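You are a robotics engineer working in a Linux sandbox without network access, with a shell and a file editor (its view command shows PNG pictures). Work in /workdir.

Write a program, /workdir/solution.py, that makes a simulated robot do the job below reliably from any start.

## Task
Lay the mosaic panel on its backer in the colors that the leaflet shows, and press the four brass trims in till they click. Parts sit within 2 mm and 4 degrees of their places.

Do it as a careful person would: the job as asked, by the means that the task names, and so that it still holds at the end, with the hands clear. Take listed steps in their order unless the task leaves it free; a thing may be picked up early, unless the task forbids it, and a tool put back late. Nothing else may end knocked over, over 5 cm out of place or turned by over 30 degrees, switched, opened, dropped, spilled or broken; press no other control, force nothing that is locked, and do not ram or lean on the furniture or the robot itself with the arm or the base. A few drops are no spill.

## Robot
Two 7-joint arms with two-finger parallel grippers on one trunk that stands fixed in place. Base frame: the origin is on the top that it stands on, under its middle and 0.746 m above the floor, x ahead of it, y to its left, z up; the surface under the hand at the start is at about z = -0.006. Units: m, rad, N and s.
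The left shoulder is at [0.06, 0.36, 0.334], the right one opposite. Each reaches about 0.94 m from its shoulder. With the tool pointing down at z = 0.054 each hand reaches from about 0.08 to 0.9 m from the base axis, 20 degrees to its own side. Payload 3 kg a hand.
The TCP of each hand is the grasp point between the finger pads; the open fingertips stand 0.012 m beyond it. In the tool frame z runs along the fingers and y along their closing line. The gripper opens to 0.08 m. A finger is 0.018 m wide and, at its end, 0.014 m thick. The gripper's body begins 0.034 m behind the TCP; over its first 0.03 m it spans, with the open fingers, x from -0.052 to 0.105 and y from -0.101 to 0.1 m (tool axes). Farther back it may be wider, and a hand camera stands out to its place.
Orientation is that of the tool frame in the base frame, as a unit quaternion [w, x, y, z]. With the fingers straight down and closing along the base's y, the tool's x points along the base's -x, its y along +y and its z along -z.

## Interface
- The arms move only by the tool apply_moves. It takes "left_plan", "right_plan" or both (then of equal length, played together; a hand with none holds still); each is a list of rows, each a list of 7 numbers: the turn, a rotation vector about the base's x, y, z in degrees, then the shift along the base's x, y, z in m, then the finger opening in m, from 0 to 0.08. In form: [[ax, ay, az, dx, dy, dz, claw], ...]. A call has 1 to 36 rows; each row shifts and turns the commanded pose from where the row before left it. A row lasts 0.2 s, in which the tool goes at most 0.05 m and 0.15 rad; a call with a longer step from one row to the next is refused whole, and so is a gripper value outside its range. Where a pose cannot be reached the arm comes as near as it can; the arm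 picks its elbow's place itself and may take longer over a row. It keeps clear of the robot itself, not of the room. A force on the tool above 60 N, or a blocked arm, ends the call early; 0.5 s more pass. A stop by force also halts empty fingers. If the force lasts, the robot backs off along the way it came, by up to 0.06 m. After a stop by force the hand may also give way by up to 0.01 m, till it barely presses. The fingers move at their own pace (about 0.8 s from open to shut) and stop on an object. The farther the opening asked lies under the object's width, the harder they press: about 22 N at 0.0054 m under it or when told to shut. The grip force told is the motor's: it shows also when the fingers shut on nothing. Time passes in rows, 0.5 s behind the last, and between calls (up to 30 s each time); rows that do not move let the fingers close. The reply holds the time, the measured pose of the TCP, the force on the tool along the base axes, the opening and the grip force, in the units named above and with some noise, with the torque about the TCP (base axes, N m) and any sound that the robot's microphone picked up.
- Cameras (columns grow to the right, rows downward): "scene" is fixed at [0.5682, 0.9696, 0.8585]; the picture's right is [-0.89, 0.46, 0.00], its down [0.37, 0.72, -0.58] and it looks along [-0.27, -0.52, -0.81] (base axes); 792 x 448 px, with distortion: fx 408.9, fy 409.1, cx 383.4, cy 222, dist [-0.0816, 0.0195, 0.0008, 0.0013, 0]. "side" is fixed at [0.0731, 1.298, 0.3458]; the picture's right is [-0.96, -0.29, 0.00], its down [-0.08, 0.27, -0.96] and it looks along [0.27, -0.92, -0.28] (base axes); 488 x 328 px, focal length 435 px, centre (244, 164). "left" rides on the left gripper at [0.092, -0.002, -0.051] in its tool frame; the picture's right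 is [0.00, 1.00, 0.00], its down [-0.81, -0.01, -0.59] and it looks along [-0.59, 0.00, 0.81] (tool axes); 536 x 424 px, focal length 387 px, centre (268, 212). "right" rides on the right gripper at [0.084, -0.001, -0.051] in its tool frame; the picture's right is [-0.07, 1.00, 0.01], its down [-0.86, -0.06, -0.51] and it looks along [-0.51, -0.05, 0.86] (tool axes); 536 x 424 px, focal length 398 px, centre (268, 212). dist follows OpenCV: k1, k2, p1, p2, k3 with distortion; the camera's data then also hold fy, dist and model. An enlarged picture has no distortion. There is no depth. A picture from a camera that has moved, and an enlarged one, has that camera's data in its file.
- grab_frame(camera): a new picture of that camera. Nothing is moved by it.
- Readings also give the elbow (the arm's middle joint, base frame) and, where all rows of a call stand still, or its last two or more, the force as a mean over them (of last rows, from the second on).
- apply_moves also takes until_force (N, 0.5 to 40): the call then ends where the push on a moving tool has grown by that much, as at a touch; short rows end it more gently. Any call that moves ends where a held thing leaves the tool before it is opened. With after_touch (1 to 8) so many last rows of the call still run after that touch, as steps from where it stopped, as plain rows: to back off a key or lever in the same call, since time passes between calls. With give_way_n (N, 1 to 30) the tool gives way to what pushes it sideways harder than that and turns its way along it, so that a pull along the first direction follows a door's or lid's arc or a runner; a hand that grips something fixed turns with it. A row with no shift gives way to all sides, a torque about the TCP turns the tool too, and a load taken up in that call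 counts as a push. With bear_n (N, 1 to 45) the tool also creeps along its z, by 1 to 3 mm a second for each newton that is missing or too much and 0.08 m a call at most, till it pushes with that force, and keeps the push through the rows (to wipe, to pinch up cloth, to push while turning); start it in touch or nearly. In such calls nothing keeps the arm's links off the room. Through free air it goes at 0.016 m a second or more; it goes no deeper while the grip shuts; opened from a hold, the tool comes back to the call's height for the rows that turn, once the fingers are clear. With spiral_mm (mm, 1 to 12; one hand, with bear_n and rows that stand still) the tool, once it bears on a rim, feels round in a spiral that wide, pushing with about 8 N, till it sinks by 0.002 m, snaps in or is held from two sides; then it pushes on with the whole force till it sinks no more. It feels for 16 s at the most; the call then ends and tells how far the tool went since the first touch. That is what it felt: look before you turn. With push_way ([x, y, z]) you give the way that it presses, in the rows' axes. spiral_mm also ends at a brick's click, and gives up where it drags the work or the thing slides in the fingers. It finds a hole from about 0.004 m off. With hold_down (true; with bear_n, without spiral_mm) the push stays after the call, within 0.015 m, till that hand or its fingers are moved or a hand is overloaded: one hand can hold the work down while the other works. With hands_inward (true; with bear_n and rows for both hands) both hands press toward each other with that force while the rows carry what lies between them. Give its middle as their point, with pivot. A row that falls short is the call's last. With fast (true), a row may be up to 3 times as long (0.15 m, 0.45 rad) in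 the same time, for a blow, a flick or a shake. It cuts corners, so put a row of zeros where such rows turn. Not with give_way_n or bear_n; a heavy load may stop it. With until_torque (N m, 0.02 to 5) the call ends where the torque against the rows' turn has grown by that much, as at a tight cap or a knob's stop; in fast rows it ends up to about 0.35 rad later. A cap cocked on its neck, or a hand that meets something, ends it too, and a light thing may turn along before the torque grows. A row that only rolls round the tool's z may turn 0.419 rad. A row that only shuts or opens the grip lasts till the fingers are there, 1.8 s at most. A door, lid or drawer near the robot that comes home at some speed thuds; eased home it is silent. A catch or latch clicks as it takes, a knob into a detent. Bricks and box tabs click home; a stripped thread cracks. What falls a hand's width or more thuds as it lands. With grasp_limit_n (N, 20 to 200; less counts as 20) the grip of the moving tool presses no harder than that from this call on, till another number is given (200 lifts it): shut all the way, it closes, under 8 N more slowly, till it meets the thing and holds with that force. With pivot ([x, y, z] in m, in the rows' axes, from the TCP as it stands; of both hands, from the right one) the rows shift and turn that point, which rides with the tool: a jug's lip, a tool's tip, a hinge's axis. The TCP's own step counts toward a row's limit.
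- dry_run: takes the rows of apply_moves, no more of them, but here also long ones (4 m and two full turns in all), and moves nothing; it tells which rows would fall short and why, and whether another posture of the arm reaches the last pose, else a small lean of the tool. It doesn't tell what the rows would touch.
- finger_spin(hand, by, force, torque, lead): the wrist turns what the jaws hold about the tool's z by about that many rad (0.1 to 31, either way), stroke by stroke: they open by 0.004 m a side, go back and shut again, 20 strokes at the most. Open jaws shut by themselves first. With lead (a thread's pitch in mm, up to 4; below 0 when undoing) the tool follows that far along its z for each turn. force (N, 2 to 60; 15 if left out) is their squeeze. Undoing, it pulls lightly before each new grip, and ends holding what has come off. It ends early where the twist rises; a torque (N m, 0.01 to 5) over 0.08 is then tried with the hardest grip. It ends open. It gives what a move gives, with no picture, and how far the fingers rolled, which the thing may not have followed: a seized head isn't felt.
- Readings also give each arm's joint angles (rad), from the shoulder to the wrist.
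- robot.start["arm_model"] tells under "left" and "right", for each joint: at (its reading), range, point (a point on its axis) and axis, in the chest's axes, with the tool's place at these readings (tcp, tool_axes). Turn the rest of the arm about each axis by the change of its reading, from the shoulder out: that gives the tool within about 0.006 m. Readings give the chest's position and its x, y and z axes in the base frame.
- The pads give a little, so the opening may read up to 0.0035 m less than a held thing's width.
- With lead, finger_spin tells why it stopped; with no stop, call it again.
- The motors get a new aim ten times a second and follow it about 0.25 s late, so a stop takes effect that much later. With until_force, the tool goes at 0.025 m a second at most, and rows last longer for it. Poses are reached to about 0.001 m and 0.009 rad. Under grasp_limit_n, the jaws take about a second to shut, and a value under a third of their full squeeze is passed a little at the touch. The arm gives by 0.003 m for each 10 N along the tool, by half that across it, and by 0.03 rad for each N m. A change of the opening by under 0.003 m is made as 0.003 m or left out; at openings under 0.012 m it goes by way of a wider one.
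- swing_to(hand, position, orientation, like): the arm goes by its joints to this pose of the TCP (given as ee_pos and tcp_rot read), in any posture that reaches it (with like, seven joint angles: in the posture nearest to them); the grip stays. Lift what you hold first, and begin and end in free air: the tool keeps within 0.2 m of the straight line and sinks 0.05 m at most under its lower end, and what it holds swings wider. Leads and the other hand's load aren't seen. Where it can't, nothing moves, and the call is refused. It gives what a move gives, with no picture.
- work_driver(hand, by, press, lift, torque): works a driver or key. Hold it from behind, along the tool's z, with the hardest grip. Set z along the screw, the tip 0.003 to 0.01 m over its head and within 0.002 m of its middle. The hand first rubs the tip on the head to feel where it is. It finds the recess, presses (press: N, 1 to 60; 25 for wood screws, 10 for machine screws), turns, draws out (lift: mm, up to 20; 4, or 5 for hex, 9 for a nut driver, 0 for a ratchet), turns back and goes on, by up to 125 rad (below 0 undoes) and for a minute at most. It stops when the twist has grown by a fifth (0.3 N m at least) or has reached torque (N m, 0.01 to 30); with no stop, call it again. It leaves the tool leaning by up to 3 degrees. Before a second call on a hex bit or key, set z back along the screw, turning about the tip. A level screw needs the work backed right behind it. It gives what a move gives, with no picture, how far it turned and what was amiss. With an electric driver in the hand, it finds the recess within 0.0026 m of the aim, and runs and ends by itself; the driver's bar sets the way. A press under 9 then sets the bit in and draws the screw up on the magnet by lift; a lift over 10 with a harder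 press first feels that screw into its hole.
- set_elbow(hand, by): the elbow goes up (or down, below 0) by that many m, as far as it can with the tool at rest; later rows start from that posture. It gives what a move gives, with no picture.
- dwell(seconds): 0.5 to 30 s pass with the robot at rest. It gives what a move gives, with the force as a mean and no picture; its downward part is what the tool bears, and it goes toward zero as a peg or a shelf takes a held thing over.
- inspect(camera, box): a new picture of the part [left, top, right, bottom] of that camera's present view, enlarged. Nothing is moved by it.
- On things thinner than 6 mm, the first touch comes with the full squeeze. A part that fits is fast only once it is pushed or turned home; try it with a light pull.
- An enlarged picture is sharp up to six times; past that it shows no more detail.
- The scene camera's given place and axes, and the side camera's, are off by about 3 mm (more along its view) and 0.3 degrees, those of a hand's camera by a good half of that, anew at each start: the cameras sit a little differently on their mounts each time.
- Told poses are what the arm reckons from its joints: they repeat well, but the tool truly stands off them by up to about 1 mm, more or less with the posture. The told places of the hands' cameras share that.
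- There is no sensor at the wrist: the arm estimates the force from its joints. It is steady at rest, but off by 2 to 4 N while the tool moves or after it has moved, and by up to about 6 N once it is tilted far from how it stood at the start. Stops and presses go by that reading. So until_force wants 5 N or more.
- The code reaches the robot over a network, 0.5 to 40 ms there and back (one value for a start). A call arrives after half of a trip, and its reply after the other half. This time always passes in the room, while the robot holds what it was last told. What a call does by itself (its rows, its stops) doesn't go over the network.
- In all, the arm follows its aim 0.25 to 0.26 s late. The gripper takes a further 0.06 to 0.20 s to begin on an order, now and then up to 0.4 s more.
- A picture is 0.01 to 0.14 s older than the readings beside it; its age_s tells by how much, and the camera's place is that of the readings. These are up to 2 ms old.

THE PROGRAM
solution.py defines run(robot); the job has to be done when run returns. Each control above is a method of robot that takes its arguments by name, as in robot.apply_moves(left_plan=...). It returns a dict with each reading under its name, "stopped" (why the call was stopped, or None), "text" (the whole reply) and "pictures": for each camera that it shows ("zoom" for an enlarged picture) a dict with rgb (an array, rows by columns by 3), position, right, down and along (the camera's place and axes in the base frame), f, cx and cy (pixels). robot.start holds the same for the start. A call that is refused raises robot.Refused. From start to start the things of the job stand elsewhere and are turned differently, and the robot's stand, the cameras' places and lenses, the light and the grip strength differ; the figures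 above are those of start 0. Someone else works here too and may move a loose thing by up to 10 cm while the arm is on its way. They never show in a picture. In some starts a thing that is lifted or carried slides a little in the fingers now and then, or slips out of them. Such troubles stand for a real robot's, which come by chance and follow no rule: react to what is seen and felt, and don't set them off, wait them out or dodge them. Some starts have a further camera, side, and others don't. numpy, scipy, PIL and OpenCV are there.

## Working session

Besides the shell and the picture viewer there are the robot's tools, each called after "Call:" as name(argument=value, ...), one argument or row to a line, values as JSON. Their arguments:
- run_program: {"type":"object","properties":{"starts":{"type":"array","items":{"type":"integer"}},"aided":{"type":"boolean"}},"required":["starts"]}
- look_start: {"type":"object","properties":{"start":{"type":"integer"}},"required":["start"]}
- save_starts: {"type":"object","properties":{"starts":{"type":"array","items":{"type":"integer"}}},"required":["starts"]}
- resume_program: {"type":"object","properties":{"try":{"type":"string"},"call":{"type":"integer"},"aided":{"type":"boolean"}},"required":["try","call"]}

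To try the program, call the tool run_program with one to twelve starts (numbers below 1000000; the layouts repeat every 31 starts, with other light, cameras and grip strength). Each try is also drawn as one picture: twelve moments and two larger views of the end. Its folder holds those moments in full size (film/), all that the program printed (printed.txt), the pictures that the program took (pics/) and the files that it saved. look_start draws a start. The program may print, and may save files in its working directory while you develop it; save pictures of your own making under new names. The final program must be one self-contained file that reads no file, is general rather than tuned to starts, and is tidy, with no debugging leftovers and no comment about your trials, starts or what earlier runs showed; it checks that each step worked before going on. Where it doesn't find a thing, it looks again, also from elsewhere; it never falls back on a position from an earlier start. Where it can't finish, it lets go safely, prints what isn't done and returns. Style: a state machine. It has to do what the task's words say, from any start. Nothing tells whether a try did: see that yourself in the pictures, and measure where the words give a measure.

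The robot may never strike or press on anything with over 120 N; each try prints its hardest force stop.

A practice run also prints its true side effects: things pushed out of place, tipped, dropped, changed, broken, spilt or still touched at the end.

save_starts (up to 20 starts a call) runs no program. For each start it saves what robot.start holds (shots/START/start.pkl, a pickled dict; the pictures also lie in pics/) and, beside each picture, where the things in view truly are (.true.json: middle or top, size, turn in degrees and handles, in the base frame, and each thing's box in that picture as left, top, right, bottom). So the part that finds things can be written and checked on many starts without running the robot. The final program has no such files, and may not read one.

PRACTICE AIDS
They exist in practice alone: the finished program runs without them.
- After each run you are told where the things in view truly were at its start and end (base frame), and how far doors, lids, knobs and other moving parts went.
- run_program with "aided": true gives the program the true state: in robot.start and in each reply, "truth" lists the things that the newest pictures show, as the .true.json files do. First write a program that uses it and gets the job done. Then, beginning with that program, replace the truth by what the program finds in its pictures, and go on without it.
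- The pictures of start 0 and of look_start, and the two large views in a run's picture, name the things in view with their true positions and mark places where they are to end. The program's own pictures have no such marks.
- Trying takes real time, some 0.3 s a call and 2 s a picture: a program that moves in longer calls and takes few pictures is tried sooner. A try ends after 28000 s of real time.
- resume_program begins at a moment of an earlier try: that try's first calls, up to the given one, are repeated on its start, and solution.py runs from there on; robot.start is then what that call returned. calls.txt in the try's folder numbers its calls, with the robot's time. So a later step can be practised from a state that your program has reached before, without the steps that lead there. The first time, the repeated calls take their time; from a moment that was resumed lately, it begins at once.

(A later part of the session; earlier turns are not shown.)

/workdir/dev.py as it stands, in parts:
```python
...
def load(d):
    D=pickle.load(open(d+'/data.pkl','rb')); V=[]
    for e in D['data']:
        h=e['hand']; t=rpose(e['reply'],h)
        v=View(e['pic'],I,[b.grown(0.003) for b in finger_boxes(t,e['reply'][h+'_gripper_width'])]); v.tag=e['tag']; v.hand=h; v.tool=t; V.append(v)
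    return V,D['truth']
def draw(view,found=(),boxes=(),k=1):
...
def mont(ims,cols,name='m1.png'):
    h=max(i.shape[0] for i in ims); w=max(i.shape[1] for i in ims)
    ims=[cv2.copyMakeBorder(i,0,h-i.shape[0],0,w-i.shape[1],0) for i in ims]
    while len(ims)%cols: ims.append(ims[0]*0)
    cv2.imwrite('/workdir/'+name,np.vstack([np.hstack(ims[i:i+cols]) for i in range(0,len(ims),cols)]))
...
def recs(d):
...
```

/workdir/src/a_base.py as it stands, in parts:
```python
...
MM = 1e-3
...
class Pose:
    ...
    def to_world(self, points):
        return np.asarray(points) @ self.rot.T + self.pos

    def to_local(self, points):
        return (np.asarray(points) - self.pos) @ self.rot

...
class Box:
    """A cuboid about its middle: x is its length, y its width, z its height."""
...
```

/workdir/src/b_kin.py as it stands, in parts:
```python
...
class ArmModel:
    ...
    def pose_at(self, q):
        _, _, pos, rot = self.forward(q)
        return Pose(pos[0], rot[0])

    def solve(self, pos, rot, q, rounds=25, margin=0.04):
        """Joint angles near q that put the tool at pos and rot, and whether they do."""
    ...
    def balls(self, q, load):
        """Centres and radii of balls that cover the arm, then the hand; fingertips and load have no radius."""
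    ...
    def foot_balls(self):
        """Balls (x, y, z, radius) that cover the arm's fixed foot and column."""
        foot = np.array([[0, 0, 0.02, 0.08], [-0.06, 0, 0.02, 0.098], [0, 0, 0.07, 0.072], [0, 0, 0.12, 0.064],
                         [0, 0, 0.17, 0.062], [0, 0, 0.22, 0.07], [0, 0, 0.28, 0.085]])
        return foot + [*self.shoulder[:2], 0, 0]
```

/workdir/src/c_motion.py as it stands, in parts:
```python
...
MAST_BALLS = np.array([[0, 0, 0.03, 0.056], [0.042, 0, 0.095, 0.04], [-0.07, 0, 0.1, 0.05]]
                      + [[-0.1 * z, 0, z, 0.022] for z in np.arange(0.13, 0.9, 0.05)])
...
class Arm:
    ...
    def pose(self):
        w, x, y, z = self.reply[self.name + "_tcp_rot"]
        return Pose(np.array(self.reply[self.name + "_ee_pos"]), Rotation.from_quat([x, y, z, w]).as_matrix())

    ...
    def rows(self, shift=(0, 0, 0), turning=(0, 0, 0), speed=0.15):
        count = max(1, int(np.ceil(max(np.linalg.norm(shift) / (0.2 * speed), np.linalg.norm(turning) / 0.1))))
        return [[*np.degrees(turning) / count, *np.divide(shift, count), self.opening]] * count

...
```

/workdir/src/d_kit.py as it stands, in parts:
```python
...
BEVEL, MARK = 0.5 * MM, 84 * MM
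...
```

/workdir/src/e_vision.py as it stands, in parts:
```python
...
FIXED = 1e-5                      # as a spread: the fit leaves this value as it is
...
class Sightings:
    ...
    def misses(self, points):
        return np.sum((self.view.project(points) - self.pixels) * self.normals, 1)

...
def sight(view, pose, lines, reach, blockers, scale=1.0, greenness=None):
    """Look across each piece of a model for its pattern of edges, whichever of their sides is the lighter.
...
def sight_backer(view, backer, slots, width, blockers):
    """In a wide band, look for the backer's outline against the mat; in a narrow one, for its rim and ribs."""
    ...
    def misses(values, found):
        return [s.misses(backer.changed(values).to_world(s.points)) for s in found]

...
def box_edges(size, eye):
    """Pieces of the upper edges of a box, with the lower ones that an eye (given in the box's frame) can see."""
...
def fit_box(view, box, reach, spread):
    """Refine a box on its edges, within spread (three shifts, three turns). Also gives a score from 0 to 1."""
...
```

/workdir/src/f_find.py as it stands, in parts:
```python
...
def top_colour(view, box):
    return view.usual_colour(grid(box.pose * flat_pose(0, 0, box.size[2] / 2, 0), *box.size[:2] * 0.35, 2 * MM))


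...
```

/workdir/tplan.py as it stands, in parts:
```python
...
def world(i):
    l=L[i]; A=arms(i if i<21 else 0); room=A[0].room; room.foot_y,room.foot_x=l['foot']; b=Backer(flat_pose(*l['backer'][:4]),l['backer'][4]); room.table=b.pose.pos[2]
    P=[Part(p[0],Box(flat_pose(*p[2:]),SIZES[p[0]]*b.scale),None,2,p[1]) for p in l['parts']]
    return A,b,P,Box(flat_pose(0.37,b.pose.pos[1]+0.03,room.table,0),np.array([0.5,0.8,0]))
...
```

Call:
run_program(
  starts=[9],
  aided=true,
)

```text
start 9: the program ran to its end; ended at 280 s after 697 calls; force stops 0; side effects: none; picture: runs/023_start9/film.png
truly, at the start (base frame, m): ribbed backer middle [0.355, -0.058, 0.005], turned -88.0 degrees; long white tile middle [0.289, 0.159, 0.002], turned 92.0 degrees; short black tile middle [0.071, -0.167, 0.002], turned -75.0 degrees; medium brown tile middle [0.231, 0.328, 0.002], turned -71.0 degrees; medium green tile middle [0.42, 0.301, 0.002], turned -96.0 degrees; long brown tile middle [0.37, -0.424, 0.002], turned -152.0 degrees; short white tile middle [0.268, -0.284, 0.002], turned -70.0 degrees; short brown tile middle [0.382, -0.247, 0.002], turned -78.0 degrees; medium white tile middle [0.043, 0.168, 0.002], turned -128.0 degrees; long black tile middle [0.415, 0.145, 0.002], turned -96.0 degrees; long green tile middle [0.3, 0.309, 0.002], turned 100.0 degrees; medium black tile middle [0.364, 0.28, 0.002], turned -80.0 degrees; short brown tile middle [0.373, -0.32, 0.002], turned -113.0 degrees; medium brown tile middle [0.338, 0.153, 0.002], turned 109.0 degrees; short green tile middle [0.32, -0.294, 0.002], turned -113.0 degrees; long white tile middle [0.247, 0.142, 0.002], turned 97.0 degrees
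truly, at the end (base frame, m): ribbed backer middle [0.355, -0.058, 0.005], turned -88.0 degrees; long white tile middle [0.289, 0.159, 0.002], turned 92.0 degrees; short black tile middle [0.071, -0.167, 0.002], turned -75.0 degrees; medium brown tile middle [0.231, 0.328, 0.002], turned -71.0 degrees; medium green tile middle [0.42, 0.301, 0.002], turned -96.0 degrees; long brown tile middle [0.37, -0.424, 0.002], turned -152.0 degrees; short white tile middle [0.268, -0.284, 0.002], turned -70.0 degrees; short brown tile middle [0.382, -0.247, 0.002], turned -78.0 degrees; medium white tile middle [0.043, 0.168, 0.002], turned -128.0 degrees; long black tile middle [0.415, 0.145, 0.002], turned -96.0 degrees; long green tile middle [0.3, 0.309, 0.002], turned 100.0 degrees; medium black tile middle [0.364, 0.28, 0.002], turned -80.0 degrees; short brown tile middle [0.373, -0.32, 0.002], turned -113.0 degrees; medium brown tile middle [0.338, 0.153, 0.002], turned 109.0 degrees; short green tile middle [0.32, -0.294, 0.002], turned -113.0 degrees; long white tile middle [0.247, 0.142, 0.002], turned 97.0 degrees
4 there is no free way for the arm
39 there is no free way for the arm
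right hand would fall short: row 21, 22, 23, 24, 25, 26, 27, 28, 29, 30, 31, 32, 33, 34, 35, 36 (row 21: the arm would meet the robot's body; short by 0.003 m and 0.0 rad; no clear posture reaches the last pose from here)
```

```bash
cd /workdir && cat > t23.py <<'EOF'
from tplan import *
import re,collections
A,b,P,bench=world(9); a=A[1]
def parts(a,q,oq):
    c,r=a.model.balls(q,None); oc,orr=a.other.model.balls(oq,None); out=[]
    for B,first in ((np.c_[oc[0],orr],0),(a.other.model.foot_balls(),0),(MAST_BALLS,0),(a.model.foot_balls(),11),(np.c_[c[0,:6],r[:6]],17)):
        g=np.linalg.norm(c[0,first:,None]-B[:,:3],axis=2)-r[first:,None]-B[:,3]; i,j=np.unravel_index(g.argmin(),g.shape); out.append((round(g.min()*1000),int(i+first),int(j)))
    return out
D=pickle.load(open('runs/023_start9/dry.pkl','rb')); rows=[]; DATA=[]
for e in D:
    m=re.search(r'\(row (\d+): ([^;]*);',e['text']); n=int(m[1]) if m else 37
    q=e['q']; qs=[]
    for k in range(1,min(n,36)+1):
        q,ok=a.model.solve(e['pos']+e['sh']*k/36,e['rot'],q,margin=0.0); qs.append(q[0])
    DATA.append((np.array(qs),m and m[2],e['other']))
    if m: rows.append((m[2],n,parts(a,q,e['other']),round(a.model.pose_at(q).pos[2],3)))
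pickle.dump(DATA,open('dryq.pkl','wb'))
print(collections.Counter(r[0] for r in rows),len(D))
names=['other','ofoot','mast','foot','self']
for why in set(r[0] for r in rows):
    print(why)
    for c in range(5):
        l=sorted((r[2][c] for r in rows if r[0]==why and np.argmin([p[0] for p in r[2]])==c),reverse=True)
        if l: print('  ',names[c],len(l),' '.join('%d(%d,%d)'%x for x in l[:28]),'... median',l[len(l)//2][0],'min',l[-1][0])
EOF
python t23.py
```

```text
Counter({"the arm would meet the robot's body": 100, 'joint 2, 7 at its end (1 is at the shoulder)': 5, 'joint 5, 6 at its end (1 is at the shoulder)': 3, 'joint 4 at its end (1 is at the shoulder)': 2, 'the arm would meet the other arm': 1}) 602
joint 5, 6 at its end (1 is at the shoulder)
   foot 3 113(37,2) 113(37,2) 113(37,2) ... median 113 min 113
the arm would meet the other arm
   other 1 -2(66,0) ... median -2 min -2
the arm would meet the robot's body
   other 16 25(66,0) 24(66,0) 24(66,0) 22(66,0) 21(18,0) 20(66,0) 20(66,0) 18(66,0) 17(18,0) 17(18,0) 15(66,0) 13(66,0) 4(18,0) 4(18,0) 3(66,0) -2(66,0) ... median 17 min -2
   ofoot 19 38(63,3) 34(70,0) 31(68,0) 31(61,3) 31(61,3) 31(40,3) 30(61,3) 30(61,3) 29(40,3) 28(61,3) 26(19,2) 25(68,0) 25(68,0) 25(40,2) 15(70,1) 12(70,1) 0(66,6) -5(18,6) -6(18,6) ... median 28 min -6
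   mast 34 -9(58,0) -11(61,0) -13(61,0) -14(66,5) -14(61,0) -18(64,1) -19(66,5) -19(26,1) -20(59,1) -20(26,1) -20(19,0) -21(64,1) -21(44,1) -22(64,1) -24(18,6) -26(63,1) -26(17,5) -27(61,1) -27(47,1) -27(23,1) -30(61,1) -30(59,1) -32(55,1) -32(55,1) -33(18,5) -35(32,1) -35(18,5) -36(64,1) ... median -27 min -59
   foot 28 31(19,2) 30(58,0) 30(40,2) 28(40,2) 28(21,4) 27(40,2) 26(19,2) 25(40,2) 25(19,0) 24(37,0) 23(42,5) 23(19,2) 23(19,2) 22(21,4) 20(58,2) 20(42,5) 20(40,2) 18(66,6) 18(61,2) 18(61,2) 18(37,2) 15(37,1) 5(37,2) 5(18,6) -5(17,6) -6(18,5) -52(18,5) -54(18,5) ... median 20 min -54
   self 3 24(66,2) 21(18,0) 15(66,2) ... median 21 min 15
joint 4 at its end (1 is at the shoulder)
   self 2 -41(18,0) -43(18,0) ... median -43 min -43
joint 2, 7 at its end (1 is at the shoulder)
   other 1 53(18,0) ... median 53 min 53
   ofoot 4 118(40,0) 118(40,0) 24(18,5) 22(18,5) ... median 24 min 22
```

```bash
cd /workdir && cat > t24.py <<'EOF'
from tplan import *
from scipy.optimize import minimize
A,b,P,bench=world(9); a=A[1]
DATA=pickle.load(open('dryq.pkl','rb'))
bad=np.array([q[-1] for q,w,o in DATA if w and 'body' in w]); ok=np.concatenate([q[:-1] for q,w,o in DATA])
cb,r=a.model.balls(bad,None); co,_=a.model.balls(ok,None)
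print(a.model.shoulder,a.other.model.shoulder)
for name,ax in (('own',a.model.shoulder),('other',a.other.model.shoulder),('mast',np.zeros(3))):
    print(name)
    for gn,g in (('wrist',range(17,19)),('body',range(19,61)),('cam',[61,62]),('side',[63]),('flange',range(64,67)),('tips',range(67,75))):
        g=list(g); rr=(np.linalg.norm(co[:,g,:2]-ax[:2],axis=2)-r[g]).ravel(); z=co[:,g,2].ravel()
        print('  %6s'%gn,' '.join('%4.0f'%(1000*rr[(z>=z0)&(z<z0+0.025)].min()) if ((z>=z0)&(z<z0+0.025)).any() else '   -' for z0 in np.arange(-0.025,0.4,0.025)))
def gaps(c,B,first): return (np.linalg.norm(c[:,first:,None]-B[:,:3],axis=3)-r[first:,None]-B[:,3])
for extra in ([.028]*7,[.03,.03,.034,.036,.032,.026,.012],[.03,.03,.036,.04,.036,.026,.012]):
    F=np.vstack([m.foot_balls()+np.c_[np.zeros((7,3)),extra] for m in (a.model,a.other.model)])
    gb=gaps(cb,F,11).min((1,2)); mb=gaps(cb,MAST_BALLS,0).min((1,2))
    print(extra,np.sort(gb[mb>0]*1000).round()[::-1], np.sort(mb[gb>0.004]*1000).round()[::-1])
EOF
python t24.py
```

```text
[ 0.06   -0.3602  0.3341] [0.06   0.3598 0.3341]
own
   wrist    -    -    -    -    -  239  142   56   59   16   69   81   68   78   79  282    -
    body    -    -  108   89   78   38   38   58   38   45   38  129    -    -    -    -    -
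     cam    -  218  120  123   90   89  101   63   93   95  239    -    -    -    -    -    -
    side    -    -  204  100   92   98   72   82  227    -    -    -    -    -    -    -    -
  flange    -    -    -    -    -    -  162  103  106   85   73   83   79   84   71  184    -
    tips  125  101   90   53   59   83  192    -    -    -    -    -    -    -    -    -    -
other
   wrist    -    -    -    -    -  277  230   93   89   64   71   58   69   76   95  348    -
    body    -    -  118   92   89   33   34   35   41   34   34   57    -    -    -    -    -
     cam    -  132  145   93   93   95   91   52   82  177  400    -    -    -    -    -    -
    side    -    -  146  107  102   96   74   61  287    -    -    -    -    -    -    -    -
  flange    -    -    -    -    -    -  103  111   86   73   68   75   68   71   68  190    -
    tips  105   92  102   89   58   71  282    -    -    -    -    -    -    -    -    -    -
mast
   wrist    -    -    -    -    -  182  191   55   49  -46  -45  -30  -25  -54  -42  139    -
    body    -    -   42   25   19   10    1   -4    1    2    4   15    -    -    -    -    -
     cam    -   58   44   51   21   13   32    3   12   40  131    -    -    -    -    -    -
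    side    -    -  118   43   23   37   34    6   25    -    -    -    -    -    -    -    -
  flange    -    -    -    -    -    -   16   16   -6    1  -18  -25  -32    5  -40   28    -
    tips   55   40   54   62   39   53   67    -    -    -    -    -    -    -    -    -    -
[0.028, 0.028, 0.028, 0.028, 0.028, 0.028, 0.028] [ 10.   6.   3.   3.   3.   3.   3.   2.   2.   2.   2.   1.   1.   0.  -0.  -0.  -1.  -1.  -1.  -2.  -2.  -2.  -2.  -3.  -3.  -3.  -3.  -3.  -3.  -3.  -3.  -3.  -4.  -4.  -4.  -5.  -5.  -5.  -6.
  -6.  -7.  -8.  -8.  -8.  -8.  -9. -10. -10. -10. -10. -12. -13. -13. -16. -18. -18. -18. -23. -23. -28. -33. -33. -34. -34. -80. -82.] [142. 136.  -9. -11. -13. -14. -14. -18. -19. -19. -20. -20. -20. -21. -21. -22. -24. -26. -26. -27. -27. -27. -30. -30. -32. -32. -33. -35. -35. -36. -36. -37. -49. -51. -51. -59.]
[0.03, 0.03, 0.034, 0.036, 0.032, 0.026, 0.012] [  2.   2.   1.  -2.  -3.  -3.  -4.  -4.  -5.  -5.  -5.  -5.  -5.  -6.  -6.  -6.  -6.  -6.  -6.  -7.  -7.  -7.  -7.  -7.  -7.  -8.  -8.  -8.  -8.  -8.  -8.  -8.  -8.  -8.  -9.  -9.  -9.  -9.  -9.
 -10. -10. -10. -11. -11. -11. -11. -11. -12. -12. -13. -14. -14. -15. -15. -16. -16. -16. -18. -21. -25. -29. -34. -37. -37. -78. -80.] [ -9. -11. -13. -14. -14. -18. -19. -19. -20. -20. -20. -21. -21. -22. -24. -26. -26. -27. -27. -27. -30. -30. -32. -32. -33. -35. -35. -36. -36. -37. -49. -51. -51. -59.]
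[0.03, 0.03, 0.036, 0.04, 0.036, 0.026, 0.012] [ -1.  -2.  -2.  -5.  -5.  -5.  -6.  -6.  -6.  -7.  -8.  -8.  -8.  -9.  -9.  -9.  -9.  -9.  -9.  -9. -10. -10. -10. -10. -10. -10. -10. -10. -10. -10. -11. -11. -11. -11. -11. -12. -12. -12. -13.
 -13. -13. -13. -14. -14. -14. -15. -15. -15. -15. -15. -16. -16. -16. -17. -18. -18. -18. -18. -21. -25. -31. -38. -41. -41. -78. -80.] [ -9. -11. -13. -14. -14. -18. -19. -19. -20. -20. -20. -21. -21. -22. -24. -26. -26. -27. -27. -27. -30. -30. -32. -32. -33. -35. -35. -36. -36. -37. -49. -51. -51. -59.]
```

```bash
cd /workdir && python - <<'EOF'
import pickle,re,collections
D=pickle.load(open('runs/023_start9/dry.pkl','rb'))
c=collections.Counter(re.sub(r'[\d.,]+ ?','',e['text']) for e in D)
for k,v in c.most_common(): print(v,k)
EOF
cat >> t24.py <<'EOF'
D=pickle.load(open('runs/023_start9/dry.pkl','rb'))
F=np.vstack([m.foot_balls() for m in (a.model,a.other.model)])
for (q,w,o),e in zip(DATA,D):
    if len(q)>1:
        g=gaps(a.model.balls(q[:-1],None)[0],F,11)
        if g.min()<-0.005: print(round(g.min(),3),np.unravel_index(g.argmin(),g.shape),len(q),w,e['pos'],a.model.pose_at(q[-1]).pos-(e['pos']+e['sh']*len(q)/36))
EOF
python t24.py | tail -n +29 | sed 's/np.int64//g' | head -40
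```

```text
491 every row is in reach
38 right hand would fall short: row (row : the arm would meet the robot's body; short by m and rad; no clear posture reaches the last pose from here)
31 right hand would fall short: row (row : the arm would meet the robot's body; short by m and rad; no clear posture reaches the last pose from here; it does with the tool turned by [-] rad about the base axes)
21 right hand would fall short: row (row : the arm would meet the robot's body; short by m and rad; no clear posture reaches the last pose from here; it does with the tool turned by [] rad about the base axes)
8 right hand would fall short: row (row : joint at its end (is at the shoulder); short by m and rad; another posture of the arm reaches the last pose)
7 right hand would fall short: row (row : the arm would meet the robot's body; short by m and rad; no clear posture reaches the last pose from here; it does with the tool turned by [--] rad about the base axes)
3 right hand would fall short: row (row : the arm would meet the robot's body; short by m and rad; another posture of the arm reaches the last pose)
2 right hand would fall short: row (row : joint at its end (is at the shoulder); short by m and rad; no clear posture reaches the last pose from here)
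1 right hand would fall short: row (row : the arm would meet the other arm; short by m and rad; no clear posture reaches the last pose from here)
-0.024 ((34), (10), (5)) 36 None [ 0.1738 -0.1196  0.0831] [ 0.  0. -0.]
-0.012 ((34), (7), (6)) 36 None [ 0.1737 -0.0498  0.075 ] [0.0002 0.0001 0.0001]
-0.017 ((34), (7), (6)) 36 None [ 0.1737 -0.0498  0.075 ] [ 0.0037  0.0089 -0.0058]
-0.024 ((34), (7), (13)) 36 None [0.2644 0.4125 0.1055] [ 0.     -0.0001 -0.    ]
-0.036 ((34), (31), (12)) 36 None [0.1517 0.1228 0.0841] [-0. -0. -0.]
-0.007 ((34), (55), (6)) 36 None [ 0.1706 -0.0858  0.1008] [0.0001 0.     0.    ]
-0.007 ((34), (7), (13)) 36 None [0.268  0.2351 0.0814] [-0. -0. -0.]
-0.007 ((34), (7), (13)) 36 None [0.268  0.2351 0.0814] [-0. -0. -0.]
-0.014 ((34), (7), (13)) 36 None [0.268  0.2351 0.0814] [-0. -0.  0.]
-0.008 ((34), (26), (3)) 36 None [ 0.2918 -0.4303  0.0903] [-0. -0. -0.]
-0.01 ((34), (50), (11)) 36 None [0.1689 0.1578 0.0988] [-0. -0. -0.]
-0.009 ((34), (50), (11)) 36 None [0.1689 0.1578 0.0988] [-0. -0. -0.]
-0.022 ((34), (10), (13)) 36 None [0.2656 0.2252 0.1021] [ 0. -0.  0.]
-0.006 ((34), (10), (6)) 36 None [ 0.1503 -0.1694  0.0935] [ 0.      0.0001 -0.0001]
-0.006 ((34), (54), (6)) 36 None [ 0.1503 -0.1694  0.0935] [ 0.0067  0.0058 -0.009 ]
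-0.033 ((34), (31), (12)) 36 None [0.2866 0.2907 0.0871] [-0. -0.  0.]
-0.008 ((24), (7), (6)) 36 None [ 0.273  -0.2347  0.075 ] [ 0.  0. -0.]
-0.006 ((34), (7), (4)) 36 None [ 0.273  -0.2347  0.075 ] [-0.  0.  0.]
-0.053 ((22), (7), (5)) 24 the arm would meet the robot's body [ 0.1174 -0.0764  0.096 ] [ 0.0014  0.0008 -0.0001]
-0.05 ((22), (7), (5)) 24 the arm would meet the robot's body [ 0.1174 -0.0764  0.096 ] [0.0002 0.0001 0.    ]
-0.037 ((34), (49), (6)) 36 None [ 0.2837 -0.3331  0.0992] [ 0.0001 -0.     -0.    ]
-0.027 ((34), (8), (10)) 36 None [0.1553 0.1716 0.0907] [-0. -0.  0.]
-0.006 ((34), (7), (13)) 36 None [0.2826 0.267  0.0976] [-0. -0. -0.]
-0.026 ((34), (26), (3)) 36 None [ 0.2157 -0.4788  0.0758] [0. 0. 0.]
-0.011 ((34), (57), (9)) 36 None [0.0776 0.2103 0.0941] [-0. -0. -0.]
-0.029 ((34), (28), (13)) 36 None [0.2395 0.2365 0.0891] [-0. -0.  0.]
-0.012 ((34), (54), (13)) 36 None [0.2395 0.2365 0.0891] [-0. -0.  0.]
-0.008 ((34), (54), (13)) 36 None [0.2395 0.2365 0.0891] [-0. -0.  0.]
-0.022 ((34), (28), (13)) 36 None [0.2395 0.2365 0.0891] [-0. -0.  0.]
```

```bash
cd /workdir && cat > t25.py <<'EOF'
from dev import *
ims=[]
for d,ns in (('020_start9',(101,36,34)),('020_start4',(33,30,25))):
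    V=recs(d)
    for n in ns:
        v=V[n]
        if v.load:
            b,s=fit_box(v,Box(v.tool*v.load.pose,v.load.size),6*MM,(5*MM,.4*MM,.4*MM,.003,.01,.005))
        else: b,s=fit_box(v,v.part,4*MM,(5*MM,5*MM,FIXED,FIXED,FIXED,.1))
        f=[sight(v,b.pose,box_edges(b.size-0.6*BEVEL,b.pose.to_local(v.pose.pos)),MM,[])]
        if v.load: f+=sight_backer(v,v.backer,v.slots,1.5*MM,[b])
        print(n,s); ims.append(draw(v,[x for x in f if x],k=1))
mont(ims,3)
EOF
python t25.py
```

```text
101 0.3324737035210304
36 0.7216062358263273
34 0.7281992515202067
33 0.7663076776400636
30 0.5523972222126808
25 0.5760928810693302
```

View /workdir/m1.png

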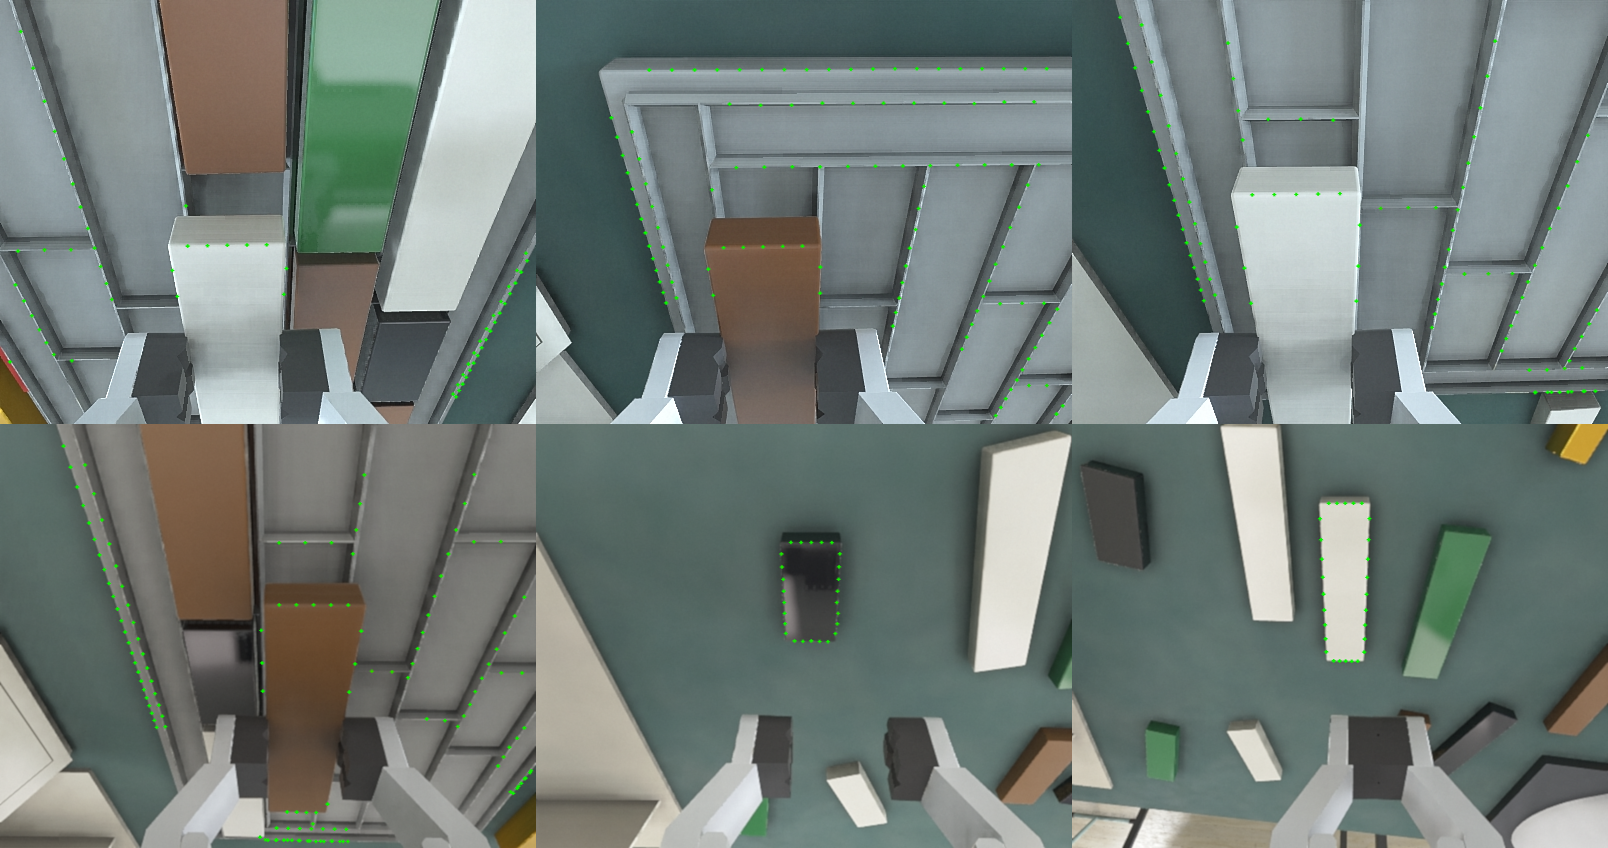

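```bash
cd /workdir && cat > t26.py <<'EOF'
from dev import *
for d in sys.argv[1:]:
  V=recs(d)
  for v in V:
    if v.state not in('place','pick') or v.n>102: continue
    if v.load: b,s=fit_box(v,Box(v.tool*v.load.pose,v.load.size),6*MM,(5*MM,.4*MM,.4*MM,.003,.01,.005))
    else: b,s=fit_box(v,v.part,4*MM,(5*MM,5*MM,FIXED,FIXED,FIXED,.1))
    size=b.size-0.6*BEVEL
    f=sight(v,b.pose,box_edges(size,b.pose.to_local(v.pose.pos)),1.5*MM,[]); out=[]
    m=f.misses(b.pose.to_world(f.points))
    for ax in (0,1):
        for sg in (-1,1):
            g=f.points[:,ax]/size[ax]*sg>0.499
            sl=f.misses(b.pose.to_world(f.points+sg*MM*np.eye(3)[ax]))-m
            out.append('%5.2f(%d)'%(np.median(-m[g]/sl[g]),g.sum()) if g.any() else '   -    ')
    print(v.n,v.state,v.hand[0],'L%.0f'%(b.size[0]/MM),'%.2f'%s,*out,top_colour(v,b).round())
EOF
python t26.py 020_start4 020_start9
```

```text
23 pick r L70 0.88  0.07(5)  0.27(5)  0.30(9)  0.16(9) [125.  93.  66.]
24 place r L70 0.93  0.00(5)  0.19(4)  0.01(2)  0.03(2) [94. 71. 56.]
27 pick r L94 0.61  0.04(5)  0.40(5)  0.59(9)  0.06(9) [209. 207. 196.]
28 place r L94 0.95  0.00(5)  0.01(4)  0.06(3)  0.06(4) [151. 147. 138.]
29 pick r L46 0.66  0.08(5)  0.42(5)  0.00(8) -0.00(8) [68. 68. 64.]
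30 pick r L46 0.55 -0.02(5) -0.07(5)  0.02(8) -0.55(8) [59. 60. 59.]
31 place r L46 0.93 -0.02(5) -0.04(4) -0.03(1) -0.07(1) [59. 60. 58.]
32 pick r L94 0.92  0.05(5)  0.33(5)  0.29(9)  0.29(9) [129.  98.  71.]
33 place r L94 0.77  0.10(5)  0.01(4)  0.38(3)  0.10(4) [94. 71. 56.]
34 pick l L46 0.97 -0.07(5) -0.03(5)  0.16(8)  0.15(8) [212. 219. 208.]
35 place l L46 0.96  0.00(3) -0.00(5)  0.04(1)  0.05(1) [180. 183. 169.]
36 pick l L70 0.96 -0.03(5)  0.00(5)  0.04(9)  0.03(9) [ 93. 141.  96.]
37 pick l L70 0.94 -0.18(5) -0.06(5)  0.20(9)  0.13(9) [103. 148. 109.]
38 place l L70 0.95 -0.01(4) -0.00(5)  0.01(2)  0.01(2) [77. 96. 80.]
39 pick r L46 0.93  0.05(5)  0.08(5)  0.23(8)  0.17(8) [136. 102.  73.]
40 place r L46 0.90  0.04(5)  0.04(3) -0.01(1)  0.00(1) [86. 67. 53.]
41 pick r L94 0.71 -0.05(5)  0.00(5)  0.02(9)  0.01(9) [89. 86. 86.]
56 pick l L70 0.95  0.00(5) -0.01(5)  0.22(9)  0.15(9) [218. 226. 218.]
57 place l L70 0.95  0.01(4)  0.00(5)  0.05(2)  0.06(2) [176. 179. 166.]
58 pick r L94 0.80 -0.12(5) -0.03(5) -0.03(9)  0.01(9) [86. 84. 84.]
73 pick r L94 0.76 -0.06(5) -0.04(5)  0.00(9)  0.01(9) [87. 85. 85.]
81 pick r L94 0.84 -0.02(5)  0.03(5)  0.03(9)  0.04(9) [85. 84. 83.]
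96 pick r L94 0.75 -0.06(5) -0.10(5) -0.01(9)  0.01(9) [83. 81. 81.]
33 pick r L96 0.97  0.03(5)  0.13(5)  0.17(9)  0.19(9) [241. 254. 252.]
34 place r L96 0.73  0.00(5)    -      0.01(3) -0.00(3) [179. 190. 190.]
35 pick r L72 0.94  0.05(5)  0.18(5)  0.22(9)  0.15(9) [151. 125. 110.]
36 place r L72 0.72  0.01(5)    -     -0.02(2) -0.03(2) [104.  87.  81.]
51 pick l L47 0.82  0.13(5)  0.17(5)  0.04(8)  0.13(8) [111. 111. 114.]
52 pick l L47 0.89  0.27(5)  0.09(5)  0.08(8)  0.08(8) [65. 65. 68.]
53 place l L47 0.93 -0.06(3) -0.02(5) -0.06(1) -0.10(1) [79. 80. 82.]
54 pick l L47 0.93  0.14(5)  0.06(5)  0.20(8)  0.17(8) [198. 193. 189.]
55 place l L47 0.96  0.01(3) -0.01(5)  0.03(1)  0.01(1) [153. 150. 146.]
56 pick r L96 0.96  0.06(5)  0.17(5)  0.14(9)  0.12(9) [159. 132. 114.]
57 place r L96 0.72  0.01(5)    -      0.02(3)  0.16(3) [106.  88.  83.]
58 pick r L72 0.96 -0.08(5) -0.12(5)  0.01(9)  0.04(9) [ 67. 133.  82.]
59 pick r L72 0.95  0.01(5)  0.08(5)  0.21(9)  0.15(9) [ 85. 145. 101.]
60 place r L72 0.73  0.00(5)    -     -0.01(2) -0.00(2) [ 80. 106.  94.]
61 pick r L47 0.95  0.04(5)  0.09(5)  0.19(8)  0.13(8) [137. 113.  99.]
62 place r L47 0.90 -0.00(5) -0.01(3)  0.01(1)  0.02(1) [97. 84. 79.]
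100 pick r L72 0.97  0.11(5)  0.09(5)  0.03(9)  0.05(9) [216. 229. 229.]
101 place r L72 0.33    -      0.74(5)  0.36(2)  0.00(2) [184. 195. 195.]
```

```bash
cd /workdir && cat > t27.py <<'EOF'
from dev import *
import dev
v=recs('020_start9')[101]
o=dev.sight
def sg(view,pose,lines,reach,*a):
    f=o(view,pose,lines,reach,*a); print('%.1f'%(reach/MM),(v.tool.to_local(pose.pos)/MM).round(2),f.misses(pose.to_world(f.points)).round(1),f.weights.round(1)); return f
dev.sight=sg
b,s=fit_box(v,Box(v.tool*v.load.pose,v.load.size),6*MM,(5*MM,.4*MM,.4*MM,.003,.01,.005)); print(v.tool.to_local(b.pose.pos)/MM)
im=draw(v,[],[b],k=4); mont([im[800:1400,600:1300],draw(v,k=4)[800:1400,600:1300]],2)
EOF
python t27.py
```

```text
6.0 [ 0.21 -0.   13.09] [3.8 3.9 4.  4.  3.9 8.1 8.4 0.5 0.7] [0.9 0.9 0.9 1.  0.9 1.  1.  1.  1. ]
4.2 [ 4.19  1.05 11.03] [ 1.9 -3.  -3.  -3.3 -3.1  1.6  1.2  0.8 -1.1 -1.  -0.6] [0.9 0.9 0.9 0.9 0.9 1.  1.  1.  1.  1.  1. ]
2.9 [ 3.79  1.19 10.65] [-0.9 -0.6 -0.6 -0.7 -0.4  1.   0.8  0.6 -0.9 -0.7 -0.2] [0.9 0.9 0.9 0.9 0.9 1.  1.  1.  1.  1.  1. ]
2.0 [ 3.63  1.11 10.69] [-0.1  0.1  0.  -0.2  0.   1.2  0.8  0.4 -0.9 -0.7 -0.4] [0.9 0.9 0.9 0.9 0.9 1.  1.  1.  1.  1.  1. ]
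1.4 [ 3.53  1.07 10.77] [ 0.   0.2  0.1 -0.1  0.1  1.4  1.   0.6 -0.9 -0.7 -0.4] [0.9 0.9 0.9 0.9 0.9 1.  1.  1.  1.  1.  1. ]
1.0 [ 3.24  0.97 11.04] [ 0.2  0.5  0.5  0.1  0.3  1.9  1.6  1.2 -0.8 -0.8 -0.5] [0.9 0.9 0.9 0.9 0.9 1.  1.  1.  1.  1.  1. ]
[ 0.4896  0.107  13.0704]
```

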